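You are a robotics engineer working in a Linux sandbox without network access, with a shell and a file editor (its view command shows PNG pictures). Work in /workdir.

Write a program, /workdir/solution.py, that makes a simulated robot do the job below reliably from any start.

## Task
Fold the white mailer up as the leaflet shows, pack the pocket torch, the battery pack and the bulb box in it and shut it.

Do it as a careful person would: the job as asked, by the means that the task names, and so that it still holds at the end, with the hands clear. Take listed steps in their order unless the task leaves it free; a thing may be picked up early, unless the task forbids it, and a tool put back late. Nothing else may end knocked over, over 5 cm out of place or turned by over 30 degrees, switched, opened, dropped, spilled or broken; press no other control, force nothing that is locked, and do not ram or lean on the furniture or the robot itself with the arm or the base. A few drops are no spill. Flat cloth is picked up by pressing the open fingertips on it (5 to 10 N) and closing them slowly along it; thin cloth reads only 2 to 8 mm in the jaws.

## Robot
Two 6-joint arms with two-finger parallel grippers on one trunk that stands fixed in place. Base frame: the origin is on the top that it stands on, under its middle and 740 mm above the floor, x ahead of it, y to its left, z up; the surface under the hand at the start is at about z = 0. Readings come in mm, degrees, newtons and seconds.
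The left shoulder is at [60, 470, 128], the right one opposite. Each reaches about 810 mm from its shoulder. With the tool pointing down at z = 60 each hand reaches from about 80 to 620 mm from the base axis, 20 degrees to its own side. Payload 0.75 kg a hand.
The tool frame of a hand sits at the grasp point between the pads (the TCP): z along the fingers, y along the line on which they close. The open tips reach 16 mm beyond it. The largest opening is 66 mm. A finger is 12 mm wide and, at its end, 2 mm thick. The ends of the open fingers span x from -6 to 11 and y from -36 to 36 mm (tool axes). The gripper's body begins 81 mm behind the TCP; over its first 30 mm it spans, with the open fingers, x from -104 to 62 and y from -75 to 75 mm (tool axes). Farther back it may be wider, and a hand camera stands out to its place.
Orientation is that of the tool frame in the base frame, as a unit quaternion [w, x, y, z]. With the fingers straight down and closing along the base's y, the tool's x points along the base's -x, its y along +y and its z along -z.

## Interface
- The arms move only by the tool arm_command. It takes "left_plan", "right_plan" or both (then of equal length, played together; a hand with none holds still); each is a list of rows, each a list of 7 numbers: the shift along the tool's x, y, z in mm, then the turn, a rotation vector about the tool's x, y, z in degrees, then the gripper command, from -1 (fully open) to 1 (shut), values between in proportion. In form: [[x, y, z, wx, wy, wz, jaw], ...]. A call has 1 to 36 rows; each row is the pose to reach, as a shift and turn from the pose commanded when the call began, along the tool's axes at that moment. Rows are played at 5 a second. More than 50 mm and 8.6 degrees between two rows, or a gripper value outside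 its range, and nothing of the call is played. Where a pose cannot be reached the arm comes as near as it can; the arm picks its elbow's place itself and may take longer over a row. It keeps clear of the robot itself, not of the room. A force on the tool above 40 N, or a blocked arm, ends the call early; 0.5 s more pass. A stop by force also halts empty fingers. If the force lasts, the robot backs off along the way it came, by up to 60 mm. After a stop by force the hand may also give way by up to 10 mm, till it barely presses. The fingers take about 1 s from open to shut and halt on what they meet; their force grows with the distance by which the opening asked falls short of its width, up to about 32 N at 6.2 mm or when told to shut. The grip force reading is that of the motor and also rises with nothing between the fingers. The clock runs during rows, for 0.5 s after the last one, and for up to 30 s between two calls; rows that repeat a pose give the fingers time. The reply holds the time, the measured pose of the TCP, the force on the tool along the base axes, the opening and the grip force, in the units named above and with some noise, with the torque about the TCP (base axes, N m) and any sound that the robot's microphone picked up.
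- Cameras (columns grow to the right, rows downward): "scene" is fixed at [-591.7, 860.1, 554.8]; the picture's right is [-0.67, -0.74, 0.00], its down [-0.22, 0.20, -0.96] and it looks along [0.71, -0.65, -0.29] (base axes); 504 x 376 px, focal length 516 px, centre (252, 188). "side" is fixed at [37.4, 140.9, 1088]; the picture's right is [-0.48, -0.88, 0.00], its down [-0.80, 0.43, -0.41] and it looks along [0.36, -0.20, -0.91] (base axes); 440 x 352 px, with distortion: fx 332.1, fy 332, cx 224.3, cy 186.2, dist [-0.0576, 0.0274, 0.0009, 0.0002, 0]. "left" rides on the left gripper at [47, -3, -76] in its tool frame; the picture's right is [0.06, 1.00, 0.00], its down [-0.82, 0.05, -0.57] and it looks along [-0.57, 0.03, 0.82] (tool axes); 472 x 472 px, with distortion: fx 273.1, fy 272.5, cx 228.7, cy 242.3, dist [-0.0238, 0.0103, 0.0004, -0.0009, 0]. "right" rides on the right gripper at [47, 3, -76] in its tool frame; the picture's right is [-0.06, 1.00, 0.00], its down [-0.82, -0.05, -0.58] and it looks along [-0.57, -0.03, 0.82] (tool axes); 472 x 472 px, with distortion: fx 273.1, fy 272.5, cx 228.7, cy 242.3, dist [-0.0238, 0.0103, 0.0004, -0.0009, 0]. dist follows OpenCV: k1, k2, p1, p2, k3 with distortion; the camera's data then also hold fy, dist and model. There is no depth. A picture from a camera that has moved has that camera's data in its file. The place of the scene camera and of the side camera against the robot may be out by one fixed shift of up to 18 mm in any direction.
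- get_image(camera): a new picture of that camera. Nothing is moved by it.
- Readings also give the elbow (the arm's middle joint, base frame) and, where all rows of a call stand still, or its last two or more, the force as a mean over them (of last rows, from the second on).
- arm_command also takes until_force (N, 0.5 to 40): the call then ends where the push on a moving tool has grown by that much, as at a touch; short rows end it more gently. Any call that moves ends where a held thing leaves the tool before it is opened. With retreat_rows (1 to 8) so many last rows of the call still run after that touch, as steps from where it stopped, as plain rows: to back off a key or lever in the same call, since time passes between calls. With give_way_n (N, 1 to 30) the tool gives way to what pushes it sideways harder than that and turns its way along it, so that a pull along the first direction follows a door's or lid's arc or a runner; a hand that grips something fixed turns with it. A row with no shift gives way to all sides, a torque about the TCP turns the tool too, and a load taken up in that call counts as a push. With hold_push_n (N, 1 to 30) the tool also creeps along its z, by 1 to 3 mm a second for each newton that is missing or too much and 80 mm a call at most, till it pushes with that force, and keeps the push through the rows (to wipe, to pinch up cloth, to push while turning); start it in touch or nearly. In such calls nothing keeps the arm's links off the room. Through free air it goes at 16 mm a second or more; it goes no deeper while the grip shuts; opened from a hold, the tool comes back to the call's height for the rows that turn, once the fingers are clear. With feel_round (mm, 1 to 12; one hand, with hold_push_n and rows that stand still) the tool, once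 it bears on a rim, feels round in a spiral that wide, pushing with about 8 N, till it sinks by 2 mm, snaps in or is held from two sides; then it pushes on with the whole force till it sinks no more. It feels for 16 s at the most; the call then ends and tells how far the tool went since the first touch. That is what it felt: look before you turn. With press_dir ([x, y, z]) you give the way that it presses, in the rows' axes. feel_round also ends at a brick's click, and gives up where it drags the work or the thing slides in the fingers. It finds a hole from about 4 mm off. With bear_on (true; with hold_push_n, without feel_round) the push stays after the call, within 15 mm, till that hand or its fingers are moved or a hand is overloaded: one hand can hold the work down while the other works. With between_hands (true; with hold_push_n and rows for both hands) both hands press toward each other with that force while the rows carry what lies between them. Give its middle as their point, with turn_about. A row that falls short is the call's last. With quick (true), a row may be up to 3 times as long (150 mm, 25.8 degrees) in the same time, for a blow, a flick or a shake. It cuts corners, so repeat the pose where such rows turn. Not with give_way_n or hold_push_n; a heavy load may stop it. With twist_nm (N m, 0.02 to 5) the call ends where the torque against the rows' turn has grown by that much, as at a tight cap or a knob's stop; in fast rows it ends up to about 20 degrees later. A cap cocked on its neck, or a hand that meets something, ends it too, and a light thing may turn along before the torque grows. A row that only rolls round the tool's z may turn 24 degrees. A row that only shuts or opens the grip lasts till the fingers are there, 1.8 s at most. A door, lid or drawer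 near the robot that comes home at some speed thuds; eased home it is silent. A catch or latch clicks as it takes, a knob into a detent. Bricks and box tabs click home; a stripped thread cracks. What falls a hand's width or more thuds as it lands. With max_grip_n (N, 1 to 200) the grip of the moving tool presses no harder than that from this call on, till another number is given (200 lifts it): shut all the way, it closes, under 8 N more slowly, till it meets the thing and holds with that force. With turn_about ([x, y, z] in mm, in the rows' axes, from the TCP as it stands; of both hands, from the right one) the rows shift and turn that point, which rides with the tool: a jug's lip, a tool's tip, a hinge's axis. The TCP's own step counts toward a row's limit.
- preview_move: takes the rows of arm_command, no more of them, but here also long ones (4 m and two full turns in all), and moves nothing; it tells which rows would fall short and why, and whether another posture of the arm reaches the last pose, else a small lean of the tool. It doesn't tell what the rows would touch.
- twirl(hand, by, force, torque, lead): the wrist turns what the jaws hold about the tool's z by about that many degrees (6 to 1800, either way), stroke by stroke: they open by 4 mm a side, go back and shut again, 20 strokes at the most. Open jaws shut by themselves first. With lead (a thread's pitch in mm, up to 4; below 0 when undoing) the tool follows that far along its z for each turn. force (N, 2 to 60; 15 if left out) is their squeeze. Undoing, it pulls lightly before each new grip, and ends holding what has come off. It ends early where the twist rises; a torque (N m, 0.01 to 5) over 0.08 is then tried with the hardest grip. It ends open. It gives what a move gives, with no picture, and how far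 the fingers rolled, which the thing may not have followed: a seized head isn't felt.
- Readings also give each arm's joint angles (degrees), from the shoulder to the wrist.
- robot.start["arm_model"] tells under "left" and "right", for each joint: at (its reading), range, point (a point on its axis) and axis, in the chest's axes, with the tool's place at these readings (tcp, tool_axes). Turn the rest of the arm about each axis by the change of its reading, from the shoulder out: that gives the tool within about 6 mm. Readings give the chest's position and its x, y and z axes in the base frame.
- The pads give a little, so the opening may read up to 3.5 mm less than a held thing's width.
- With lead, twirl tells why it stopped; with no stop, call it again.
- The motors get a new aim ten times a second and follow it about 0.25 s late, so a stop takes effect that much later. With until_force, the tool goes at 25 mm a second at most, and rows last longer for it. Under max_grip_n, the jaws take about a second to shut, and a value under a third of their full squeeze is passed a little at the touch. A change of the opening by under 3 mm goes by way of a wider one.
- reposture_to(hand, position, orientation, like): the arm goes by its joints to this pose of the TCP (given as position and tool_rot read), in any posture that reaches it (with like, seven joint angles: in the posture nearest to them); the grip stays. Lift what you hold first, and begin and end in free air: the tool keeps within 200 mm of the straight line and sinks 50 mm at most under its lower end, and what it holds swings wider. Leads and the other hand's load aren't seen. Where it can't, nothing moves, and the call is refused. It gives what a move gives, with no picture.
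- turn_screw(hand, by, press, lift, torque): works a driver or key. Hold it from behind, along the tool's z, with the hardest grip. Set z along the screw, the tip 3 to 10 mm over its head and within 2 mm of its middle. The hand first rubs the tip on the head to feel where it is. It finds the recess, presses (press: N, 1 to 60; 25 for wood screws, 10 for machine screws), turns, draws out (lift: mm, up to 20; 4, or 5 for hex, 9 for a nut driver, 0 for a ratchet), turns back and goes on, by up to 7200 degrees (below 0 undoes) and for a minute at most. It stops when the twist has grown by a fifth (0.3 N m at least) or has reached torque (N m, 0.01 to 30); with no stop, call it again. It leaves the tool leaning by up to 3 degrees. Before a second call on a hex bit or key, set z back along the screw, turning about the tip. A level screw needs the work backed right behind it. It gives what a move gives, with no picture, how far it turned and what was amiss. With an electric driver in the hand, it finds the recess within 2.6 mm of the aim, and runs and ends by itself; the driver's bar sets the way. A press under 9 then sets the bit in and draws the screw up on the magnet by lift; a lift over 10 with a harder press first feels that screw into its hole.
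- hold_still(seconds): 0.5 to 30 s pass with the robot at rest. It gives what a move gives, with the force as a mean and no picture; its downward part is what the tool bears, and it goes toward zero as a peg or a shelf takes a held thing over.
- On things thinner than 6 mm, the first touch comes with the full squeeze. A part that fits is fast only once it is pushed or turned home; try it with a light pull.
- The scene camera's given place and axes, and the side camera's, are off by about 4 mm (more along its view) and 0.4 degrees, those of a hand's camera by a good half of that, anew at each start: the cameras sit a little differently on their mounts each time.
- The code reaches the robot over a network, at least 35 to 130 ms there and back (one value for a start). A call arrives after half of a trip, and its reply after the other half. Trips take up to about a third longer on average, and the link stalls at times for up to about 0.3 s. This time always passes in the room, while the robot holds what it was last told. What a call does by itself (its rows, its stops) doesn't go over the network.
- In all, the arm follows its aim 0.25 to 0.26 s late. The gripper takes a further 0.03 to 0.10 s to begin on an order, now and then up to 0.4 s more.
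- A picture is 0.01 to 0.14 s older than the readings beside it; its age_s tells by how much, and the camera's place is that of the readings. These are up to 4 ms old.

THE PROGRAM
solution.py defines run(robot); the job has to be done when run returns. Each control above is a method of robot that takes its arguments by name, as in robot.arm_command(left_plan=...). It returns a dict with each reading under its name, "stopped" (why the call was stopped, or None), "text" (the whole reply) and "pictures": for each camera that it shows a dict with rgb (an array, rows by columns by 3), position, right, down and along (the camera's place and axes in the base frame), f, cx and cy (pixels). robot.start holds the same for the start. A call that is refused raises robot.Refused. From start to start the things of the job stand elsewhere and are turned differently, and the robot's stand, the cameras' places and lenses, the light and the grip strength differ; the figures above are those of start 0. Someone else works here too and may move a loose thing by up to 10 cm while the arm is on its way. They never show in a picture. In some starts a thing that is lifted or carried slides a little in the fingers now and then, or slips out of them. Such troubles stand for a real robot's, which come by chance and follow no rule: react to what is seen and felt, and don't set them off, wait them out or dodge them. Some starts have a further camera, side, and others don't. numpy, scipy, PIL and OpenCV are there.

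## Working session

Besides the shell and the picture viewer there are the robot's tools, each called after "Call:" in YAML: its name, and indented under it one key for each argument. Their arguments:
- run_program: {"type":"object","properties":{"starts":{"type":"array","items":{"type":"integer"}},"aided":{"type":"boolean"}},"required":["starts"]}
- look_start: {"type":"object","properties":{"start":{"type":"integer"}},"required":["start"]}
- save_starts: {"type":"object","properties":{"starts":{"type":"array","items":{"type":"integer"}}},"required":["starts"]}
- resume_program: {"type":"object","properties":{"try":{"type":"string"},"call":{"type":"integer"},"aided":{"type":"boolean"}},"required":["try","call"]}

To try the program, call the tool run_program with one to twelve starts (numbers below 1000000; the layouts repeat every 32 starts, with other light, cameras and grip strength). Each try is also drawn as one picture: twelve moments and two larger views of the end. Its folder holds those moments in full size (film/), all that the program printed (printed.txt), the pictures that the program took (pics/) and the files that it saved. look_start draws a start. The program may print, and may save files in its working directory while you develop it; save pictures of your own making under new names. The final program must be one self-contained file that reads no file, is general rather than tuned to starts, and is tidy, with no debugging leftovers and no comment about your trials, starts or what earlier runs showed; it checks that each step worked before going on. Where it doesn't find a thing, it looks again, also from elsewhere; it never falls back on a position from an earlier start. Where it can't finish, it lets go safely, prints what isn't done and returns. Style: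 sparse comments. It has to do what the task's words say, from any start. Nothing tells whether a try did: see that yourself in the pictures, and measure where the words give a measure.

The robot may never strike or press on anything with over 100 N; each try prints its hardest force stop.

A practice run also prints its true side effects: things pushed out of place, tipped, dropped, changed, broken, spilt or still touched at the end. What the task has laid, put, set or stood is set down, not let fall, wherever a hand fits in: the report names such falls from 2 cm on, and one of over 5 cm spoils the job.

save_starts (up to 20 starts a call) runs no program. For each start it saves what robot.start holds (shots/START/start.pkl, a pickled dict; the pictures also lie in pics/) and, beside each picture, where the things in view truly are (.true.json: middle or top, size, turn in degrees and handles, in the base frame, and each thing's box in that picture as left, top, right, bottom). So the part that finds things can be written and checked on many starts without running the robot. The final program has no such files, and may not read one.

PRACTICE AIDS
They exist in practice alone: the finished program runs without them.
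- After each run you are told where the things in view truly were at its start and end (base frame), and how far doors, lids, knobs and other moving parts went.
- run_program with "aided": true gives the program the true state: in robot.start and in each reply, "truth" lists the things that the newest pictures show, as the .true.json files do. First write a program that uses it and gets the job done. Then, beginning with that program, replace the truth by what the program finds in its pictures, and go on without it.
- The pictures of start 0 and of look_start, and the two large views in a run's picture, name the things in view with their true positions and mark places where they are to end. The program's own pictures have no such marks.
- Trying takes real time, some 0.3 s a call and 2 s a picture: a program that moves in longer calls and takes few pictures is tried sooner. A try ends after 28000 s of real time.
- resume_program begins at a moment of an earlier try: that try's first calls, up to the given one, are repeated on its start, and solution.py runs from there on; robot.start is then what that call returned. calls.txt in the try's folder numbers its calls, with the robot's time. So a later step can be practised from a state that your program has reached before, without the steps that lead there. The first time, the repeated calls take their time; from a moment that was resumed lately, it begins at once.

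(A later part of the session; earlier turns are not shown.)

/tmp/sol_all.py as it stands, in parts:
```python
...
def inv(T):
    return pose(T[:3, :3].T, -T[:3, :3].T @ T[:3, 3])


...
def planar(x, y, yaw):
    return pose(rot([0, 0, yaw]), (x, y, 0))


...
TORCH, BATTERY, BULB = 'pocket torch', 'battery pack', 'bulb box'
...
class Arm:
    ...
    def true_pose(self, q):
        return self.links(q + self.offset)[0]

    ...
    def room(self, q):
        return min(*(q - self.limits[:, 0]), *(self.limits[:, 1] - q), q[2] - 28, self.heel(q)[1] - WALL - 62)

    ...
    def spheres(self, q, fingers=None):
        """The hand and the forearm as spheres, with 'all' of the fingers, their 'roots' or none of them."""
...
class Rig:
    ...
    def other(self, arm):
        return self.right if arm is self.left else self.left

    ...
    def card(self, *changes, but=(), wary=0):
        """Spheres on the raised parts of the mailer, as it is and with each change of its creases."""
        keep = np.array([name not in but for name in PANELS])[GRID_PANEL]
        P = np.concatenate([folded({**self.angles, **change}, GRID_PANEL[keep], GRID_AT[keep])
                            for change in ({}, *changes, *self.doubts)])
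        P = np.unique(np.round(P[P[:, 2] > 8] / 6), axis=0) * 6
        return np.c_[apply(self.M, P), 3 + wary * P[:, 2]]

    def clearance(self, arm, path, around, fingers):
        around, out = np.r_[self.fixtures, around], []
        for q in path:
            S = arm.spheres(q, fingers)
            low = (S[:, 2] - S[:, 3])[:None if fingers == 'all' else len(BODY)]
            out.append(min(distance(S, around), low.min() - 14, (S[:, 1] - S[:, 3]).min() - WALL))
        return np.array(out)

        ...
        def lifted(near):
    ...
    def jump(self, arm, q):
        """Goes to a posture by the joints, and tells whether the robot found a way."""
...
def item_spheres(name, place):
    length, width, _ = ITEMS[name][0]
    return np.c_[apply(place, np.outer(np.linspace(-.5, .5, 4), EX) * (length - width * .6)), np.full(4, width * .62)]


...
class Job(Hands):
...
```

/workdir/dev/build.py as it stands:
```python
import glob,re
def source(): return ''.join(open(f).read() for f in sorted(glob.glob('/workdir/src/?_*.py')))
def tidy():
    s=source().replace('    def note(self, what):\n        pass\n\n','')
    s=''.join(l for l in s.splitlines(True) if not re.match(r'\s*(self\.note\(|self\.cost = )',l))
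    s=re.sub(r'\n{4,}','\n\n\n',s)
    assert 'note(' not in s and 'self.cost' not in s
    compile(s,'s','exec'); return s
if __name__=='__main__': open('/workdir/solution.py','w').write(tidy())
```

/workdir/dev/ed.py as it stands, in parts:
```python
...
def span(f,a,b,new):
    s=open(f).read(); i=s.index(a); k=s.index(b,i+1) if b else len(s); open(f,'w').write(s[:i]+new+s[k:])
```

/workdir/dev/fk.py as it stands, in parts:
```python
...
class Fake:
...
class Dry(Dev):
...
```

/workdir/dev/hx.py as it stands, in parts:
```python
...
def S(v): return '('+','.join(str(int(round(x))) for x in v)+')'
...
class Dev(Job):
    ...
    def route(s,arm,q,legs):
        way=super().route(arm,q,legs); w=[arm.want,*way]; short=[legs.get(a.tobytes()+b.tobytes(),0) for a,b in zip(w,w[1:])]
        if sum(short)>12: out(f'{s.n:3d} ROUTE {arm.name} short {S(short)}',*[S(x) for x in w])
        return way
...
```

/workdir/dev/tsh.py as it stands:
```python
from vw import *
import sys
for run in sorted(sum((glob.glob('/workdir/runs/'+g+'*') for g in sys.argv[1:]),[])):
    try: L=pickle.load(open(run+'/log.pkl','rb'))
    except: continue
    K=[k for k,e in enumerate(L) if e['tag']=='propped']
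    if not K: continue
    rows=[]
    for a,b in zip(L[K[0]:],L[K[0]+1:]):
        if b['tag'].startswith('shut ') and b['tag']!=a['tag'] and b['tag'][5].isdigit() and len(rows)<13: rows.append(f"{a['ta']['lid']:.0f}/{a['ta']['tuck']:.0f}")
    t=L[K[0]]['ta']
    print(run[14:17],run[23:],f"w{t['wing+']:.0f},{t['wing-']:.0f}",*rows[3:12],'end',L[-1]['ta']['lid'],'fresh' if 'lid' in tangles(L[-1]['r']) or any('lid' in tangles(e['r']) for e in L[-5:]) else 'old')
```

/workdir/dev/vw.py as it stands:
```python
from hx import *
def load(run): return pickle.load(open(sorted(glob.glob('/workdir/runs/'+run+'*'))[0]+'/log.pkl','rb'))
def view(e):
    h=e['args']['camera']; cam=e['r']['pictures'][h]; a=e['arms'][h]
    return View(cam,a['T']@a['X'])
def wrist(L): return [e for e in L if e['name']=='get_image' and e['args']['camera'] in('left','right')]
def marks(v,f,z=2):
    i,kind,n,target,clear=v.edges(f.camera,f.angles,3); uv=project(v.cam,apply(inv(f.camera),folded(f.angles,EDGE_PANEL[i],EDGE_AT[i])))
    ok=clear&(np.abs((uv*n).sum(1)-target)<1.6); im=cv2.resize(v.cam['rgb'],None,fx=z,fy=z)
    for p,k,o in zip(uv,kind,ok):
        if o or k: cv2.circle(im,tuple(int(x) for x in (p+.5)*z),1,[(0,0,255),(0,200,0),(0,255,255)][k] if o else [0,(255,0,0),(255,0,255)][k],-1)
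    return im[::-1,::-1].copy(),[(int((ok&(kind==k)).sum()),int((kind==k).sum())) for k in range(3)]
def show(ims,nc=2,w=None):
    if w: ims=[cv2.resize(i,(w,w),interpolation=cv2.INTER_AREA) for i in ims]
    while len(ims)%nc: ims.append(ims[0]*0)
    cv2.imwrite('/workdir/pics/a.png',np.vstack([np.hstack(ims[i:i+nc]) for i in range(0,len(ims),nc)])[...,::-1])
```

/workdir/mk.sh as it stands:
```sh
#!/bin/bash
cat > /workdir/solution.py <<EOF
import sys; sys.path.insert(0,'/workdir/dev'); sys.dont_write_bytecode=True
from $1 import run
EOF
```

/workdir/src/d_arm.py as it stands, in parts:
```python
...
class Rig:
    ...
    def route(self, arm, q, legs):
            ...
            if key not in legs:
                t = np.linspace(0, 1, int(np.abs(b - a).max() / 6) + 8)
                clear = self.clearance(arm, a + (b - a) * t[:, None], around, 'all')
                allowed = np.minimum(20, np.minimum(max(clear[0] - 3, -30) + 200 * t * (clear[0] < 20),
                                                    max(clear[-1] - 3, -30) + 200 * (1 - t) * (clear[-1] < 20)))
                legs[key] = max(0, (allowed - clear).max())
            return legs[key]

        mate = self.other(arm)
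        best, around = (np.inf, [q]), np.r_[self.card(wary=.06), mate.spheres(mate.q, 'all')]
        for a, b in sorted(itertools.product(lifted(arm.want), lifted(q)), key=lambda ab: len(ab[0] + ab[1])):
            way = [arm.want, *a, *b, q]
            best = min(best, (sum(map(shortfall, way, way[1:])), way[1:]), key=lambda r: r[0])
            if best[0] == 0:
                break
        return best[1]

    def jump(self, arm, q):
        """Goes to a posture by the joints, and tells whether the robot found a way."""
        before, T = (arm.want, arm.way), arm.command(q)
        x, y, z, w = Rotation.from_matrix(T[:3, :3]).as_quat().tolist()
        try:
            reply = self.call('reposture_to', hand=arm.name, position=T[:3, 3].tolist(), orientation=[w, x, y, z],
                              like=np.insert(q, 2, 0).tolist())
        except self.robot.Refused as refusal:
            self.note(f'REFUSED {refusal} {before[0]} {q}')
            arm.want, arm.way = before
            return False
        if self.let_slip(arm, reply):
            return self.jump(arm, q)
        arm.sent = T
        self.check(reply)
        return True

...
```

Call:
resume_program:
  try: "077_start437"
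  call: 493
  aided: true

```text
start 437: the program ran to its end; ended at 788 s after 1 calls; force stops 0; side effects: pocket torch is still touched; picture: runs/080_start437/film.png
truly, at the start (base frame, mm): white mailer middle [176.0, -196.0, 2.0], turned -96.0 degrees; pocket torch middle [296.0, 142.0, 9.0], turned -131.0 degrees; white mailer inside top [180.0, -196.0, 3.0], turned -96.0 degrees; battery pack middle [424.0, -351.0, 8.0], turned 49.0 degrees; bulb box middle [308.0, -428.0, 8.0], turned -13.0 degrees; driver block middle [453.0, 440.0, 13.0], turned -90.0 degrees; lens disc middle [358.0, 435.0, 9.0], turned -90.0 degrees; alloy thumb nut middle [433.0, 380.0, 9.0], turned 90.0 degrees; lens disc middle [358.0, 360.0, 9.0], turned -90.0 degrees; reflector cup middle [278.0, 435.0, 12.0], turned -90.0 degrees; alloy thumb nut middle [483.0, 335.0, 9.0], turned 90.0 degrees; reflector cup middle [278.0, 360.0, 12.0], turned -90.0 degrees; white mailer right lid wing middle [331.0, -313.0, 2.0], turned to 0.0 degrees (shut 90.0, open 0.0); lens disc middle [358.0, 285.0, 9.0], turned -90.0 degrees; switch cap middle [438.0, 285.0, 8.0], turned -90.0 degrees; lamp module middle [208.0, 435.0, 8.0], turned -90.0 degrees
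truly, at the end (base frame, mm): white mailer middle [291.0, 22.0, 2.0], turned 91.0 degrees; pocket torch middle [88.0, 220.0, 165.0], turned -170.0 degrees; white mailer inside top [287.0, 22.0, 3.0], turned 91.0 degrees; battery pack middle [484.0, -393.0, 8.0], turned 11.0 degrees; bulb box middle [365.0, -467.0, 8.0], turned 1.0 degrees; white mailer right lid wing middle [227.0, 121.0, 115.0], turned to 0.1 degrees (shut 90.0, open 0.0); lamp module middle [208.0, 285.0, 8.0], turned -90.0 degrees; white mailer tuck flap middle [230.0, 21.0, 193.0], turned to 18.7 degrees (shut 90.0, open 0.0); lamp module middle [208.0, 360.0, 8.0], turned -90.0 degrees; white mailer lid middle [228.0, 21.0, 115.0], turned to 0.5 degrees (shut 90.0, open 0.0); white mailer right wall top middle [291.0, 107.0, 65.0], turned to 80.2 degrees (shut 90.0, open 0.0); reflector cup middle [278.0, 285.0, 12.0], turned -90.0 degrees; white mailer right outer wall middle [291.0, 110.0, 33.0], turned to 89.6 degrees (shut 90.0, open 0.0); white mailer right inner wall middle [291.0, 103.0, 35.0], turned to 99.1 degrees (shut 90.0, open 0.0); white mailer back wall middle [236.0, 21.0, 33.0], turned to 84.4 degrees (shut 90.0, open 0.0); reflector cup middle [278.0, 360.0, 12.0], turned -90.0 degrees
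truly, parts that move: white mailer right lid wing turns from 90 (shut) to 0 (open) degrees: 0 at the start, 0 to 0.1 on the way, 0.1 at the end; white mailer right wall top turns from 90 (shut) to 0 (open) degrees: 80.2 at the start, 80.2 to 80.2 on the way, 80.2 at the end; white mailer right outer wall turns from 90 (shut) to 0 (open) degrees: 89.6 at the start, 89.6 to 89.6 on the way, 89.6 at the end; white mailer right inner wall turns from 90 (shut) to 0 (open) degrees: 99.1 at the start, 99.1 to 99.1 on the way, 99.1 at the end; white mailer lid turns from 90 (shut) to 0 (open) degrees: 0.5 at the start, 0.5 to 0.5 on the way, 0.5 at the end; white mailer back wall turns from 90 (shut) to 0 (open) degrees: 84.4 at the start, 84.4 to 84.4 on the way, 84.4 at the end; white mailer tuck flap turns from 90 (shut) to 0 (open) degrees: 18.7 at the start, 18.7 to 18.7 on the way, 18.7 at the end
{'left_position': [96.3, 226.9, 175.5], 'left_ft_force': [0.4, 0.6, -3.7], 'left_gripper_force': 19.6, 'left_joint angles': [80.3, -20.2, 0.0, 120.8, 1.5, 79.8, 88.7], 'right_position': [346.3, -386.8, 186.9], 'right_ft_force': [3.4, 0.5, 0.7], 'right_gripper_force': 0.1, 'right_joint angles': [17.6, -11.9, 0.0, 111.0, -2.1, 79.3, 84.8], 'chest position': [-0.0, 0.1, 127.9]}
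([291.0, 22.0, 2.0], 91.0, 0) {'w+': 0.1, 'tuck': 18.7, 'lid': 0.5, 'r+': 80.2, 'o+': 89.6, 'i+': 99.1, 'back': 84.4}
```

Call:
resume_program:
  try: "077_start437"
  call: 494
  aided: true

```text
start 437: the program ran to its end; ended at 790 s after 1 calls; force stops 0; side effects: pocket torch is still touched; picture: runs/081_start437/film.png
truly, at the start (base frame, mm): white mailer middle [176.0, -196.0, 2.0], turned -96.0 degrees; pocket torch middle [296.0, 142.0, 9.0], turned -131.0 degrees; white mailer inside top [180.0, -196.0, 3.0], turned -96.0 degrees; battery pack middle [424.0, -351.0, 8.0], turned 49.0 degrees; bulb box middle [308.0, -428.0, 8.0], turned -13.0 degrees; driver block middle [453.0, 440.0, 13.0], turned -90.0 degrees; lens disc middle [358.0, 435.0, 9.0], turned -90.0 degrees; alloy thumb nut middle [433.0, 380.0, 9.0], turned 90.0 degrees; lens disc middle [358.0, 360.0, 9.0], turned -90.0 degrees; reflector cup middle [278.0, 435.0, 12.0], turned -90.0 degrees; alloy thumb nut middle [483.0, 335.0, 9.0], turned 90.0 degrees; reflector cup middle [278.0, 360.0, 12.0], turned -90.0 degrees; white mailer right lid wing middle [331.0, -313.0, 2.0], turned to 0.0 degrees (shut 90.0, open 0.0); lens disc middle [358.0, 285.0, 9.0], turned -90.0 degrees; switch cap middle [438.0, 285.0, 8.0], turned -90.0 degrees; lamp module middle [208.0, 435.0, 8.0], turned -90.0 degrees
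truly, at the end (base frame, mm): white mailer middle [362.0, 0.0, 2.0], turned 59.0 degrees; pocket torch middle [270.0, 103.0, 149.0], turned -88.0 degrees; white mailer inside top [359.0, 2.0, 3.0], turned 59.0 degrees; battery pack middle [484.0, -393.0, 8.0], turned 11.0 degrees; bulb box middle [365.0, -467.0, 8.0], turned 1.0 degrees; white mailer lid middle [309.0, 32.0, 115.0], turned to 1.1 degrees (shut 90.0, open 0.0); white mailer tuck flap middle [312.0, 30.0, 193.0], turned to 19.2 degrees (shut 90.0, open 0.0); white mailer right lid wing middle [361.0, 118.0, 115.0], turned to 0.1 degrees (shut 90.0, open 0.0); white mailer back wall middle [315.0, 29.0, 33.0], turned to 84.6 degrees (shut 90.0, open 0.0); white mailer right wall top middle [407.0, 73.0, 65.0], turned to 80.2 degrees (shut 90.0, open 0.0); white mailer left lid wing middle [257.0, -53.0, 115.0], turned to 0.5 degrees (shut 90.0, open 0.0); white mailer right inner wall middle [405.0, 69.0, 35.0], turned to 99.1 degrees (shut 90.0, open 0.0); white mailer left wall top middle [318.0, -73.0, 65.0], turned to 80.6 degrees (shut 90.0, open 0.0); white mailer left inner wall middle [320.0, -70.0, 35.0], turned to 98.7 degrees (shut 90.0, open 0.0); reflector cup middle [278.0, 285.0, 12.0], turned -90.0 degrees; white mailer front wall middle [407.0, -28.0, 33.0], turned to 89.7 degrees (shut 90.0, open 0.0)
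truly, parts that move: white mailer right lid wing turns from 90 (shut) to 0 (open) degrees: 0 at the start, 0 to 0.1 on the way, 0.1 at the end; white mailer right wall top turns from 90 (shut) to 0 (open) degrees: 80.2 at the start, 80.2 to 80.2 on the way, 80.2 at the end; white mailer right outer wall turns from 90 (shut) to 0 (open) degrees: 89.6 at the start, 89.6 to 89.6 on the way, 89.6 at the end; white mailer right inner wall turns from 90 (shut) to 0 (open) degrees: 99.1 at the start, 99.1 to 99.1 on the way, 99.1 at the end; white mailer lid turns from 90 (shut) to 0 (open) degrees: 0.5 at the start, 0.5 to 1.1 on the way, 1.1 at the end; white mailer back wall turns from 90 (shut) to 0 (open) degrees: 84.4 at the start, 84.4 to 84.6 on the way, 84.6 at the end; white mailer tuck flap turns from 90 (shut) to 0 (open) degrees: 18.7 at the start, 18.7 to 19.2 on the way, 19.2 at the end; white mailer left lid wing turns from 90 (shut) to 0 (open) degrees: 0.5 at the start, 0.5 to 0.5 on the way, 0.5 at the end
{'left_position': [274.1, 114.5, 161.7], 'left_ft_force': [-5.6, 6.7, -2.2], 'left_gripper_force': 19.6, 'left_joint angles': [48.9, 22.6, 0.0, 75.8, 21.5, 99.2, 138.9], 'right_position': [346.3, -386.8, 186.9], 'right_ft_force': [3.2, 0.4, 0.6], 'right_gripper_force': 0.1, 'right_joint angles': [17.6, -11.9, 0.0, 111.0, -2.1, 79.3, 84.8], 'chest position': [-0.0, 0.1, 127.9]}
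([362.0, 0.0, 2.0], 59.0, 0) {'lid': 1.1, 'tuck': 19.2, 'w+': 0.1, 'back': 84.6, 'r+': 80.2, 'w-': 0.5, 'i+': 99.1, 'r-': 80.6, 'i-': 98.7, 'front': 89.7}
```

Call:
resume_program:
  try: "077_start437"
  call: 495
  aided: true

```text
start 437: the program ran to its end; ended at 791 s after 1 calls; force stops 0; side effects: pocket torch is still touched; mailer flap is still touched; mailer right dust is still touched; picture: runs/082_start437/film.png
truly, at the start (base frame, mm): white mailer middle [176.0, -196.0, 2.0], turned -96.0 degrees; pocket torch middle [296.0, 142.0, 9.0], turned -131.0 degrees; white mailer inside top [180.0, -196.0, 3.0], turned -96.0 degrees; battery pack middle [424.0, -351.0, 8.0], turned 49.0 degrees; bulb box middle [308.0, -428.0, 8.0], turned -13.0 degrees; driver block middle [453.0, 440.0, 13.0], turned -90.0 degrees; lens disc middle [358.0, 435.0, 9.0], turned -90.0 degrees; alloy thumb nut middle [433.0, 380.0, 9.0], turned 90.0 degrees; lens disc middle [358.0, 360.0, 9.0], turned -90.0 degrees; reflector cup middle [278.0, 435.0, 12.0], turned -90.0 degrees; alloy thumb nut middle [483.0, 335.0, 9.0], turned 90.0 degrees; reflector cup middle [278.0, 360.0, 12.0], turned -90.0 degrees; white mailer right lid wing middle [331.0, -313.0, 2.0], turned to 0.0 degrees (shut 90.0, open 0.0); lens disc middle [358.0, 285.0, 9.0], turned -90.0 degrees; switch cap middle [438.0, 285.0, 8.0], turned -90.0 degrees; lamp module middle [208.0, 435.0, 8.0], turned -90.0 degrees
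truly, at the end (base frame, mm): white mailer middle [389.0, -75.0, 2.0], turned 54.0 degrees; pocket torch middle [311.0, 32.0, 105.0], turned -89.0 degrees; white mailer inside top [386.0, -72.0, 3.0], turned 54.0 degrees; battery pack middle [484.0, -393.0, 8.0], turned 11.0 degrees; bulb box middle [365.0, -467.0, 8.0], turned 1.0 degrees; white mailer lid middle [342.0, -40.0, 115.0], turned to 4.3 degrees (shut 90.0, open 0.0); white mailer right lid wing middle [401.0, 40.0, 115.0], turned to 0.6 degrees (shut 90.0, open 0.0); white mailer back wall middle [344.0, -42.0, 33.0], turned to 85.1 degrees (shut 90.0, open 0.0); white mailer tuck flap middle [348.0, -45.0, 192.0], turned to 19.3 degrees (shut 90.0, open 0.0); white mailer right wall top middle [439.0, -6.0, 65.0], turned to 80.2 degrees (shut 90.0, open 0.0); white mailer right inner wall middle [437.0, -9.0, 35.0], turned to 99.1 degrees (shut 90.0, open 0.0); white mailer right outer wall middle [441.0, -3.0, 33.0], turned to 89.6 degrees (shut 90.0, open 0.0); white mailer left lid wing middle [283.0, -121.0, 115.0], turned to 0.5 degrees (shut 90.0, open 0.0); white mailer left wall top middle [339.0, -144.0, 65.0], turned to 80.6 degrees (shut 90.0, open 0.0); white mailer left inner wall middle [341.0, -140.0, 35.0], turned to 98.7 degrees (shut 90.0, open 0.0); white mailer front wall middle [431.0, -106.0, 33.0], turned to 89.7 degrees (shut 90.0, open 0.0)
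truly, parts that move: white mailer right lid wing turns from 90 (shut) to 0 (open) degrees: 0 at the start, 0 to 0.6 on the way, 0.6 at the end; white mailer right wall top turns from 90 (shut) to 0 (open) degrees: 80.2 at the start, 80.2 to 80.2 on the way, 80.2 at the end; white mailer right outer wall turns from 90 (shut) to 0 (open) degrees: 89.6 at the start, 89.6 to 89.6 on the way, 89.6 at the end; white mailer right inner wall turns from 90 (shut) to 0 (open) degrees: 99.1 at the start, 99.1 to 99.1 on the way, 99.1 at the end; white mailer lid turns from 90 (shut) to 0 (open) degrees: 0.5 at the start, 0.5 to 4.3 on the way, 4.3 at the end; white mailer back wall turns from 90 (shut) to 0 (open) degrees: 84.4 at the start, 84.4 to 85.1 on the way, 85.1 at the end; white mailer tuck flap turns from 90 (shut) to 0 (open) degrees: 18.7 at the start, 18.7 to 19.3 on the way, 19.3 at the end; white mailer left lid wing turns from 90 (shut) to 0 (open) degrees: 0.5 at the start, 0.5 to 0.5 on the way, 0.5 at the end
{'left_position': [315.4, 43.7, 118.6], 'left_ft_force': [-6.7, 10.0, 2.3], 'left_gripper_force': 19.6, 'left_joint angles': [50.5, 42.5, 0.0, 50.0, 22.4, 103.5, 142.2], 'right_position': [346.2, -386.8, 186.9], 'right_ft_force': [3.1, 0.4, 0.6], 'right_gripper_force': 0.1, 'right_joint angles': [17.6, -11.9, 0.0, 111.0, -2.1, 79.3, 84.8], 'chest position': [-0.0, 0.1, 127.9]}
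([389.0, -75.0, 2.0], 54.0, 0) {'lid': 4.2, 'w+': 0.6, 'back': 85.1, 'tuck': 19.3, 'r+': 80.2, 'i+': 99.1, 'o+': 89.6, 'w-': 0.5, 'r-': 80.6, 'i-': 98.7, 'front': 89.7}
```

```bash
cd /workdir; cp bak/solution_077.py solution.py; for r in 079 080 081 082; do cat runs/${r}*/printed.txt; done
```

```text
{'left_position': [95.9, 226.4, 66.1], 'left_ft_force': [0.3, 0.5, -4.0], 'left_gripper_force': 19.6, 'left_joint angles': [80.5, -11.2, 0.0, 135.2, 1.6, 56.7, 88.6], 'right_position': [346.4, -386.7, 186.9], 'right_ft_force': [3.5, 0.5, 0.7], 'right_gripper_force': 0.1, 'right_joint angles': [17.6, -11.9, 0.0, 111.0, -2.1, 79.3, 84.8], "left joints allow a turn about the tool's z of": [260.0, -80.0], 'chest position': [-0.0, 0.1, 127.9]}
([291.0, 22.0, 2.0], 91.0, 0) {'w+': 0.1, 'be+': 89.4, 'r+': 80.2, 'o+': 89.6, 'i+': 99.1, 'lid': 0.5, 'back': 84.4}
{'left_position': [96.3, 226.9, 175.5], 'left_ft_force': [0.4, 0.6, -3.7], 'left_gripper_force': 19.6, 'left_joint angles': [80.3, -20.2, 0.0, 120.8, 1.5, 79.8, 88.7], 'right_position': [346.3, -386.8, 186.9], 'right_ft_force': [3.4, 0.5, 0.7], 'right_gripper_force': 0.1, 'right_joint angles': [17.6, -11.9, 0.0, 111.0, -2.1, 79.3, 84.8], 'chest position': [-0.0, 0.1, 127.9]}
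([291.0, 22.0, 2.0], 91.0, 0) {'w+': 0.1, 'tuck': 18.7, 'lid': 0.5, 'r+': 80.2, 'o+': 89.6, 'i+': 99.1, 'back': 84.4}
{'left_position': [274.1, 114.5, 161.7], 'left_ft_force': [-5.6, 6.7, -2.2], 'left_gripper_force': 19.6, 'left_joint angles': [48.9, 22.6, 0.0, 75.8, 21.5, 99.2, 138.9], 'right_position': [346.3, -386.8, 186.9], 'right_ft_force': [3.2, 0.4, 0.6], 'right_gripper_force': 0.1, 'right_joint angles': [17.6, -11.9, 0.0, 111.0, -2.1, 79.3, 84.8], 'chest position': [-0.0, 0.1, 127.9]}
([362.0, 0.0, 2.0], 59.0, 0) {'lid': 1.1, 'tuck': 19.2, 'w+': 0.1, 'back': 84.6, 'r+': 80.2, 'w-': 0.5, 'i+': 99.1, 'r-': 80.6, 'i-': 98.7, 'front': 89.7}
{'left_position': [315.4, 43.7, 118.6], 'left_ft_force': [-6.7, 10.0, 2.3], 'left_gripper_force': 19.6, 'left_joint angles': [50.5, 42.5, 0.0, 50.0, 22.4, 103.5, 142.2], 'right_position': [346.2, -386.8, 186.9], 'right_ft_force': [3.1, 0.4, 0.6], 'right_gripper_force': 0.1, 'right_joint angles': [17.6, -11.9, 0.0, 111.0, -2.1, 79.3, 84.8], 'chest position': [-0.0, 0.1, 127.9]}
([389.0, -75.0, 2.0], 54.0, 0) {'lid': 4.2, 'w+': 0.6, 'back': 85.1, 'tuck': 19.3, 'r+': 80.2, 'i+': 99.1, 'o+': 89.6, 'w-': 0.5, 'r-': 80.6, 'i-': 98.7, 'front': 89.7}
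```

```bash
cd /workdir/dev; cat sol.py; ls ../shots | head -50 | tr '\n' ' '; cat fk.py | head -80
```

```text
from build import source
open('/tmp/sol_all.py','w').write(source()); exec(compile(source(),'/tmp/sol_all.py','exec'))
0 1 10 1001 11 12 123456 13 14 15 16 17 18 19 2 20 2002 21 22 23 24 25 26 27 28 29 3 30 31 31337 32 4 4242 5 50003 6 64 7 777777 8 9 999999 import sys,importlib,json,traceback
from hx import *
import hx
class Fake:
    class Refused(Exception): pass
    def __init__(s,n):
        s.start=pickle.load(open(f'/workdir/shots/{n}/start.pkl','rb')); s.t=0
        s.T={t['name']:t for c in ('scene','side') for t in json.load(open(f'/workdir/shots/{n}/pics/000_{c}.true.json'))['things']}
class F: good=True; wrong=False; matched=share=bare=stray=0
class Dry(Dev):
    def call(s,name,**k):
        f=s.robot; s.n+=1
        if name=='arm_command': f.t+=.6+.2*len(k.get('left_plan',k.get('right_plan')))
        if name=='reposture_to': f.t+=2
        if name=='hold_still': f.t+=k['seconds']
        s.clock=f.t
        for h in ('left','right'):
            if h+'_plan' in k or k.get('hand')==h: s.last=h
        for a in s.arms: a.q=a.want; a.width=max(a.opening,getattr(a,'fw',0))
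        if s.last:
            a=getattr(s,s.last); m=s.other(a); c=s.clearance(a,[a.q],m.spheres(m.q,'all'),None)[0]
            if c<0: out('   close',s.n,a.name,round(c),s.tag)
        s.clicks=2
        r=dict(text='',stopped=None,clock=f.t); s.log.append(dict(r=r)); return r
    def picture(s,arm): s.n+=1; return View(s.robot.start['pictures']['side'],camera_pose(s.robot.start['pictures']['side']))
    def find_mailer(s):
        m=s.robot.T['white mailer']; s.M=planar(*m['centre'][:2],m['yaw']); s.overlook(*np.clip(apply(s.M,CENTRE)[:2],(200,-330),(420,200)))
        s.real={k:pose(rot(EZ*s.robot.T[k]['yaw']),s.robot.T[k]['centre']) for k in ITEMS}
    def calibrate(s):
        for arm in s.arms[::-1]:
            target=apply(s.M,CENTRE); n=0
            target += unit((arm.root - target) * [1, 1, 0]) * np.interp(norm(arm.root - target), (320, 420, 520, 650), (-100, 0, 0, 130))
            s.park(s.other(arm))
            for tilt, roll, reach in ((12, 0, 260), (15, 70, 220), (25, 140, 230), (25, -140, 230), (15, -70, 220)):
                turns = [aim(s.bearing(arm, target), tilt + more, roll) for more in (0, 12, -20, -35)]
                try: s.stand(arm, [pose(R, target - R @ apply(arm.mount, EZ * (reach + far))) for R in turns for far in (0, 30)]); n+=1
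                except Trouble: continue
            if n<5: out('  CAL only',n,arm.name)
    def spot(s,name,views,limit=.3): s.items[name]=s.real[name]; return True
    def put_aside(s,n,k):
        super().put_aside(n,k); s.real[n]=s.items[n]
    def seek(s,name): return s.items.setdefault(name,s.real[name])
    def look(s,arm): s.n+=1
    def weigh(s,view,places,guesses,slide,reaches):
        f=F(); f.M=s.M; f.angles={**s.angles,**{k:12 for k,v in guesses.items() if v==(12,24)}}; return f
    def survey(s,arm,guesses=None,tilts=(12,27,42)): s.viewpoint(arm,guesses or {},260,tilts); s.n+=1; s.doubts=[]; f=F(); f.view=type('V',(),dict(find=lambda *a:[(0,s.M)]))(); return f
    def grip(s,arm,opening,**k):
        fr=sys._getframe(1); arm.fw=0
        if opening==0 and fr.f_code.co_name=='seize': arm.fw=2.3+2*fr.f_locals['inward']
        if opening==0 and fr.f_code.co_name=='twist': arm.fw=2
        if opening==0 and fr.f_code.co_name=='pick': arm.fw=fr.f_locals['span']-1
        super().grip(arm,opening,**k)
    def fold_front(s):
        if os.environ.get('SHORT'): raise SystemError
        super().fold_front()
    def recover(s):
        if s.tag.startswith('TROUBLE'): raise SystemError
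        super().recover()
def one(n,mute):
    f=Fake(n); t=time.time(); j=Dry(f); j.marks=False; j.quiet=mute
    try: j.do()
    except SystemError: pass
    except Exception: traceback.print_exc()
    out('start',n,'time',round(f.t),'calls',j.n,'cpu',round(time.time()-t))
if __name__=='__main__':
    os.chdir('/tmp'); out=hx.out=lambda *a:print(*a,flush=True)
    for n in eval(sys.argv[1]): one(n,tuple(sys.argv[2].split(',')) if len(sys.argv)>2 else None)
```

```bash
cd /workdir/dev; cat > rt.py <<'E'
from fk import *
import hx
hx.out=lambda *a:print(*a)
f=Fake(0); j=Dry(f); j.marks=False
j.M=planar(291,22,91); j.angles={'front':90,'back':84.4,'tuck':18.7,**{p+m:90 for p in ('outer','rim','inner','front ear','back ear') for m in '+-'}}
L,R=j.left,j.right
R.q=R.want=np.array([17.6,-11.9,111.0,-2.1,79.3,84.8])
L.q=L.want=np.array([80.5,-11.2,135.2,1.6,56.7,88.6]); L.opening=0
goal=np.array([50.5,42.5,50.0,22.4,103.5,142.2])
P=planar(88,220,-171); P[2,3]=56
L.holds=TORCH; L.grasp=inv(P)@L.at; L.load=item_spheres(TORCH,inv(L.grasp))
legs={}; way=Job.route(j,L,goal,legs); w=[L.want,*way]
print([S(L.true_pose(q)[:3,3]) for q in w],[round(legs[a.tobytes()+b.tobytes()]) for a,b in zip(w,w[1:])],len(legs))
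mid=[np.array([80.3,-20.2,120.8,1.5,79.8,88.7]),np.array([48.9,22.6,75.8,21.5,99.2,138.9])]
around=np.r_[j.card(wary=.06),R.spheres(R.q,'all')]
w=[L.want,*mid,goal]
for a,b in zip(w,w[1:]):
    t=np.linspace(0,1,12); print(j.clearance(L,a+(b-a)*t[:,None],around,'all').round(), [S(L.true_pose(q)[:3,3]) for q in (a+(b-a)*t[::3,None])])
print(L.limits)
E
python3 rt.py
```

```text
['(96,226,66)', '(84,305,176)', '(275,112,169)', '(316,43,119)'] [0, 34, 0] 52
[ 31.  40.  50.  59.  69.  79.  89.  96.  96.  97.  99. 102.] ['(96,226,66)', '(97,222,95)', '(97,221,124)', '(97,223,155)']
[102.  90.  78.  65.  47.  30.  20.   7.  -3. -20.  -1.  23.] ['(96,227,175)', '(129,185,184)', '(175,148,183)', '(232,123,173)']
[23. 24. 26. 29. 31. 32. 33. 34. 36. 37. 36. 32.] ['(274,115,161)', '(288,93,152)', '(300,73,141)', '(310,55,128)']
[[-175.  175.]
 [-104.   70.]
 [   2.  178.]
 [-175.  175.]
 [-105.  126.]
 [-175.  175.]]
```

```bash
cd /workdir; grep -h ROUTE runs/07*/dbg.txt | cut -c1-170; cat dev/ed.py; sed -n 1,164p src/a_geo.py | grep -n "^def \|^class "
```

```text
399 ROUTE right short (13,0) (51,8,101,-3,72,49) (20,-8,95,60,102,85) (26,12,106,60,82,61)
527 ROUTE right short (17,2,0) (60,36,59,0,88,59) (60,36,49,0,97,60) (52,0,62,25,121,36) (55,9,73,21,102,29)
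 95 ROUTE left short (22,0) (78,47,59,-34,44,49) (19,-21,84,-2,117,-93) (19,-11,111,-2,81,-93)
515 ROUTE right short (15,0,0) (58,35,61,3,86,58) (58,39,32,3,110,59) (57,13,55,26,98,98) (57,10,69,26,88,93)
 22 ROUTE left short (14) (86,28,72,-3,55,147) (88,49,36,1,100,78)
348 ROUTE right short (12,0) (46,9,100,2,71,46) (16,-9,95,64,101,86) (22,11,106,65,81,62)
541 ROUTE right short (15,0,0) (59,34,61,1,85,57) (59,39,32,1,109,58) (59,13,55,24,97,97) (59,10,70,23,86,92)
S='/workdir/src/'; A,B,C,D,L,H,J=(S+f for f in ('a_geo.py','b_model.py','c_see.py','d_arm.py','e_look.py','f_hands.py','g_job.py'))
def sub(f,a,b,n=1):
    s=open(f).read(); assert a in s,(f,a); open(f,'w').write(s.replace(a,b,n))
def span(f,a,b,new):
    s=open(f).read(); i=s.index(a); k=s.index(b,i+1) if b else len(s); open(f,'w').write(s[:i]+new+s[k:])
17:class Trouble(Exception):
21:def need(condition, trouble):
28:def sin(a):
32:def cos(a):
36:def wrap(a):
40:def unit(v):
44:def rot(v):
48:def rotvec(R):
52:def pose(R=None, p=(0, 0, 0)):
60:def inv(T):
64:def apply(T, P):
68:def carry(T, spheres):
72:def about(point, turn):
77:def planar(x, y, yaw):
81:def back(T, distance):
85:def yaw_of(T):
89:def raised(T, dz):
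93:def blend(A, B, t):
97:def delta(A, B):
101:def nudge(T, d):
105:def gap(A, B):
110:def alike(A, B, mm=20, degrees=8):
114:def grid(xs, ys):
118:def distance(A, B):
123:def axes(z, y):
129:def aim(azimuth, tilt, roll=0):
134:def tool(R, point, opening=0, finger=0, reach=16):
139:def read_pose(reply, hand):
144:def camera_pose(cam):
149:def project(cam, P):
160:def sample(image, uv, order=1, outside=None):
```

```bash
cd /workdir/dev; python3 - <<'E'
from ed import *
span(D,"        mate = self.other(arm)\n        best, around = (np.inf, [q])","    def jump(",'''        def total(way):
            return sum(map(shortfall, way, way[1:]))

        def detour(way):
            """The way with a posture beside its worst leg, put between that leg's ends or in place of them."""
            i = np.argmax([*map(shortfall, way, way[1:])])
            via = way[i] + (way[i + 1] - way[i]) * self.dice.random() + self.dice.normal(0, 14, 6)
            head, tail = np.clip(i + self.dice.integers(2, size=2) + [0, 1], 1, len(way) - 1)
            return [*way[:head], via, *way[tail:]] if arm.room(via) > 6 and arm.true_pose(via)[2, 3] > 120 else way

        mate = self.other(arm)
        best, around = [arm.want, q], np.r_[self.card(wary=.06), mate.spheres(mate.q, 'all')]
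        for a, b in sorted(itertools.product(lifted(arm.want), lifted(q)), key=lambda ab: len(ab[0] + ab[1])):
            if total(best) > 0:
                best = min(best, [arm.want, *a, *b, q], key=total)
        for _ in range(300):
            if total(best) > 10:
                best = min(best, detour(best), key=lambda way: total(way) + 3 * len(way))
        return best[1:]

''')
E
cat >> rt.py <<'E'
import time
for seed in range(8):
    j.dice=np.random.default_rng(seed); t=time.time(); legs={}; way=Job.route(j,L,goal,legs); w=[L.want,*way]
    print([S(L.true_pose(q)[:3,3]) for q in w],[round(legs[a.tobytes()+b.tobytes()]) for a,b in zip(w,w[1:])],len(legs),round(time.time()-t,1))
E
OMP_NUM_THREADS=1 python3 rt.py | tail -8
```

```text
['(96,226,66)', '(84,305,176)', '(316,308,256)', '(275,112,169)', '(316,43,119)'] [0, 0, 0, 0] 56 0.2
['(96,226,66)', '(321,226,341)', '(316,43,119)'] [7, 0] 66 0.2
['(96,226,66)', '(115,107,377)', '(317,101,236)', '(316,43,119)'] [0, 0, 0] 64 0.2
['(96,226,66)', '(243,323,207)', '(275,112,169)', '(316,43,119)'] [0, 3, 0] 54 0.2
['(96,226,66)', '(84,305,176)', '(351,148,312)', '(316,43,119)'] [0, 0, 0] 56 0.2
['(96,226,66)', '(248,248,190)', '(267,180,212)', '(275,112,169)', '(316,43,119)'] [0, 0, 0, 0] 58 0.2
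['(96,226,66)', '(15,342,285)', '(297,253,408)', '(316,43,119)'] [0, 0, 0] 76 0.2
['(96,226,66)', '(116,225,288)', '(346,225,445)', '(275,112,169)', '(316,43,119)'] [0, 0, 0, 0] 58 0.2
```

```bash
cd /workdir/dev; python3 tsh.py 07; grep -h -A22 "STEP shutting" ../runs/078_start416/dbg.txt | cut -c1-130;  grep -h -A22 "STEP shutting" ../runs/078_start434/dbg.txt | cut -c1-130; grep "STEP shutting" ../runs/078*/dbg.txt | cut -c1-60
```

```text
072 294 w96,94 20/101 25/115 27/123 35/126 44/127 50/129 60/127 66/127 72/101 end 91.4 fresh
072 297 w96,95 40/86 42/99 43/112 55/116 45/134 50/138 58/138 64/139 69/104 end 87.3 fresh
072 298 w95,95 33/96 34/111 35/121 38/130 44/134 52/124 61/130 67/126 76/101 end 90.7 fresh
072 318 w94,94 21/105 26/117 27/123 32/130 43/130 51/130 58/132 65/131 70/104 end 90.4 fresh
076 297 w96,95 38/93 38/108 38/120 42/126 43/139 53/134 58/128 65/135 72/103 end 89.4 fresh
078 416 w95,95 44/86 45/96 48/108 48/124 42/141 48/140 54/138 61/138 66/106 end 87.2 fresh
078 423 w95,96 38/89 40/106 40/118 34/140 42/139 49/137 55/137 60/131 70/104 end 87.6 fresh
078 433 w95,94 34/96 33/112 34/119 42/123 46/132 52/127 59/126 66/126 76/102 end 91.4 fresh
078 434 w98,96 35/97 36/116 36/116 48/116 57/116 64/116 71/116 76/116 73/103 end 91.4 fresh
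078 437 w96,96 25/106 26/124 26/126 37/126 46/126 53/126 62/130 67/125 71/104 end 91.4 fresh
705 STEP shutting: M(3,13,-1) r(-119,10,235) e(-2,-1,2) F(-1,1,-3) clock 1142
707 look 213 0.75 0.00 0.05 lid~30: M(4,12,-1)
707 work [35 45  0] cost 6: M(4,12,-1)
711 look 71 0.68 0.01 0.19 : M(2,9,0)
712 propped: M(2,8,0) l(2,60,32) e(2,0,0) F(6,2,2)
714 look 194 0.75 0.00 0.04 lid~30 tuck~55: M(3,11,0)
714 work [  0 -90  30] cost 1: M(3,11,0)
718 look 104 0.91 0.00 0.04 : M(1,13,0)
719 shut 1 w31.0: M(1,13,0) r(0,-19,159) e(0,-1,1) F(3,0,3)
720 shut 2 w42.2: lid=34 tuck=72 M(1,13,0) r(-1,-16,142) e(-1,-5,0) F(9,-7,2)
721 shut 3 w42.3: lid=38 tuck=87 M(0,13,-1) r(-1,-10,133) e(-2,-8,2) F(8,-7,4)
722 shut 4 w41.9: lid=44 M(0,14,-1) t1 r(-2,-9,131) e(-4,-14,7) F(7,-8,4)
723 shut 5 w39.8: tuck=96 M(-1,15,-1) t2 r(-3,-6,128) e(-6,-20,11) F(7,-9,6)
724 shut 6 w39.9: lid=48 tuck=108 M(-1,17,0) t3 r(-3,-1,123) e(-7,-24,11) F(6,-11,6)
726 shut 7 w39.3: tuck=124 M(-1,19,0) t2 r(-3,-1,108) e(-6,-21,5) F(-5,-1,2)
727 shut 8 w37.6: lid=42 tuck=141 M(-1,18,-1) r(0,8,98) e(-2,-6,3) F(-9,2,2)
728 shut 9 w40.1: lid=48 tuck=140 M(1,12,0) r(2,-1,91) e(1,0,4) F(-8,6,2)
729 shut 10 w40.3: lid=54 M(0,8,0) r(1,-8,86) e(2,7,5) F(-8,7,2)
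731 shut 11 w40.7: lid=61 tuck=138 M(-1,0,0) r(0,-19,80) e(2,5,6) F(-8,8,3)
732 shut 12 w62.9: lid=66 tuck=106 M(0,-1,0) r(5,-34,80) e(6,8,4) F(9,-5,4)
733 shut 13 w62.5: lid=75 tuck=102 M(-3,-7,1) r(1,-42,75) e(6,7,3) F(10,-5,2)
734 shut 14 w62.5: lid=82 tuck=97 M(-5,-9,1) r(-1,-46,71) e(5,6,4) F(9,-7,1)
735 shut 15 w62.6: lid=89 tuck=91 M(-5,-10,1) r(-1,-47,64) e(5,5,6) F(-7,7,5)
636 STEP shutting: M(0,1,1) r(-119,8,233) e(-1,-1,2) F(1,0,-3) clock 1071
638 look 213 0.78 0.00 0.02 lid~28: M(0,1,1)
638 work [ 20  45 180] cost 6: M(0,1,1)
643 look 90 0.70 0.00 0.14 : M(2,1,2)
644 propped: M(2,1,2) l(0,60,32) e(0,0,0) F(5,2,2)
646 look 204 0.84 0.00 0.03 lid~28 tuck~56: M(0,0,1)
646 work [  0 -90  30] cost 2: M(0,0,1)
651 look 109 0.89 0.00 0.05 : M(-1,-2,1)
652 shut 1 w32.5: M(-1,-2,1) r(0,-14,160) e(0,0,0) F(1,0,3)
653 shut 2 w41.6: lid=32 tuck=69 M(-2,0,0) r(-2,-13,144) e(-2,-5,0) F(8,-6,2)
654 shut 3 w43.4: tuck=86 M(-2,1,0) r(-2,-9,136) e(-3,-9,2) F(8,-7,2)
655 shut 4 w41.1: lid=35 tuck=97 M(-2,1,0) r(-2,-5,132) e(-4,-13,6) F(7,-8,4)
656 shut 5 w38.6: tuck=116 M(-2,2,0) r(-2,0,126) e(-5,-16,7) F(4,-7,3)
657 shut 6 w38.7: M(-2,2,0) t1 r(-2,1,126) e(-5,-20,8) F(5,-9,5)
659 shut 7 w38.7: lid=48 M(-1,3,1) t3 r(-1,-6,116) e(-5,-20,11) F(-5,-1,4)
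660 shut 8 w38.6: lid=57 M(-3,7,-1) r(-4,-14,101) e(-6,-23,9) F(-5,-1,4)
661 shut 9 w41.3: lid=64 M(-4,8,-1) r(-4,-15,91) e(-7,-26,8) F(-2,-4,3)
662 shut 10 w41.4: lid=71 M(-5,10,-1) t1 r(-6,-15,83) e(-8,-26,7) F(-4,-1,2)
664 shut 11 w41.4: lid=76 M(-6,11,-1) t1 r(-7,-15,76) e(-9,-27,5) F(-5,-2,2)
665 shut 12 w61.9: lid=73 tuck=103 M(-3,1,0) r(-5,-27,76) e(1,3,-3) F(7,-6,0)
666 shut 13 w61.9: M(-1,-7,2) r(-2,-41,80) e(1,3,1) F(-7,6,0)
667 shut 14 w61.9: lid=82 tuck=97 M(-1,-8,2) r(-2,-45,72) e(1,2,1) F(6,-6,2)
668 shut 15 w62.0: lid=85 tuck=95 M(-1,-8,2) r(-2,-44,67) e(1,3,6) F(-6,6,4)
../runs/078_start416/dbg.txt:705 STEP shutting: M(3,13,-1) r
../runs/078_start423/dbg.txt:682 STEP shutting: M(1,-3,0) r(
../runs/078_start433/dbg.txt:642 STEP shutting: M(-2,-10,-1)
../runs/078_start433/dbg.txt:689 STEP shutting: M(-3,-9,-1) 
../runs/078_start433/dbg.txt:727 STEP shutting: M(-2,-8,-1) 
../runs/078_start434/dbg.txt:636 STEP shutting: M(0,1,1) r(-
../runs/078_start437/dbg.txt:709 STEP shutting: M(2,2,1) r(-
```

```bash
cd /workdir; ./mk.sh peek; for s in 423 434 418; do tail -1 runs/077_start$s/calls.txt; done
```

```text
715 1247.4 s reposture_to
669 1187.5 s reposture_to
671 1108.1 s reposture_to
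```

Call:
resume_program:
  try: "077_start423"
  call: 715
  aided: true

```text
start 423: the program ran to its end; ended at 1255 s after 8 calls; force stops 0; side effects: none; picture: runs/083_start423/film.png
truly, at the start (base frame, mm): white mailer middle [253.0, -169.0, 2.0], turned -102.0 degrees; pocket torch middle [201.0, 99.0, 9.0], turned -114.0 degrees; white mailer inside top [257.0, -170.0, 3.0], turned -102.0 degrees; battery pack middle [318.0, -445.0, 8.0], turned 100.0 degrees; bulb box middle [537.0, -446.0, 8.0], turned -146.0 degrees; lens disc middle [408.0, 435.0, 9.0], turned -90.0 degrees; reflector cup middle [328.0, 435.0, 12.0], turned -90.0 degrees; driver block middle [503.0, 440.0, 13.0], turned -90.0 degrees; lens disc middle [408.0, 360.0, 9.0], turned -90.0 degrees; alloy thumb nut middle [483.0, 380.0, 9.0], turned 90.0 degrees; reflector cup middle [328.0, 360.0, 12.0], turned -90.0 degrees; lamp module middle [258.0, 435.0, 8.0], turned -90.0 degrees; white mailer right inner wall middle [215.0, -354.0, 2.0], turned to 0.0 degrees (shut 90.0, open 0.0); white mailer right back ear middle [312.0, -292.0, 2.0], turned to 0.0 degrees (shut 90.0, open 0.0); white mailer right wall top middle [222.0, -320.0, 2.0], turned to 0.0 degrees (shut 90.0, open 0.0); white mailer right lid wing middle [396.0, -301.0, 2.0], turned to 0.0 degrees (shut 90.0, open 0.0)
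truly, at the end (base frame, mm): white mailer middle [324.0, 45.0, 2.0], turned 88.0 degrees; pocket torch middle [297.0, 60.0, 12.0], turned -93.0 degrees; white mailer inside top [320.0, 45.0, 3.0], turned 88.0 degrees; battery pack middle [342.0, 66.0, 11.0], turned 83.0 degrees; bulb box middle [333.0, 3.0, 11.0], turned -2.0 degrees; white mailer left wall top middle [321.0, -41.0, 65.0], turned to 81.4 degrees (shut 90.0, open 0.0); white mailer back wall middle [272.0, 47.0, 33.0], turned to 91.2 degrees (shut 90.0, open 0.0); white mailer lid middle [324.0, 45.0, 66.0], turned to 87.2 degrees (shut 90.0, open 0.0); white mailer left back ear middle [292.0, -39.0, 31.0], turned to 89.5 degrees (shut 90.0, open 0.0); white mailer left lid wing middle [321.0, -31.0, 43.0], turned to 93.9 degrees (shut 90.0, open 0.0); white mailer left inner wall middle [321.0, -37.0, 35.0], turned to 97.9 degrees (shut 90.0, open 0.0); white mailer left outer wall middle [321.0, -44.0, 33.0], turned to 89.6 degrees (shut 90.0, open 0.0); white mailer left front ear middle [351.0, -42.0, 32.0], turned to 89.5 degrees (shut 90.0, open 0.0); white mailer tuck flap middle [374.0, 42.0, 39.0], turned to 92.3 degrees (shut 90.0, open 0.0); white mailer right wall top middle [328.0, 130.0, 65.0], turned to 81.3 degrees (shut 90.0, open 0.0); white mailer front wall middle [377.0, 42.0, 33.0], turned to 89.1 degrees (shut 90.0, open 0.0)
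truly, parts that move: white mailer right inner wall turns from 90 (shut) to 0 (open) degrees: 0 at the start, 0 to 111 on the way, 98 at the end; white mailer right back ear turns from 90 (shut) to 0 (open) degrees: 0 at the start, -18.5 to 142.7 on the way, 89.5 at the end; white mailer right wall top turns from 90 (shut) to 0 (open) degrees: 0 at the start, -0.4 to 97.6 on the way, 81.3 at the end; white mailer right lid wing turns from 90 (shut) to 0 (open) degrees: 0 at the start, 0 to 164.7 on the way, 95.8 at the end; white mailer right outer wall turns from 90 (shut) to 0 (open) degrees: -0 at the start, -0.1 to 90.4 on the way, 89.6 at the end; white mailer back wall turns from 90 (shut) to 0 (open) degrees: -0 at the start, -0 to 144.4 on the way, 91.2 at the end; white mailer right front ear turns from 90 (shut) to 0 (open) degrees: -0 at the start, -26 to 153.6 on the way, 89.5 at the end; white mailer front wall turns from 90 (shut) to 0 (open) degrees: 0 at the start, 0 to 145.8 on the way, 89.1 at the end
{'lid': 87.2, 'r-': 81.4, 'back': 91.2, 'w-': 93.9, 'be-': 89.5, 'i-': 97.9, 'r+': 81.3, 'o-': 89.6, 'w+': 95.8, 'tuck': 92.3, 'fe-': 89.5, 'front': 89.1}
```

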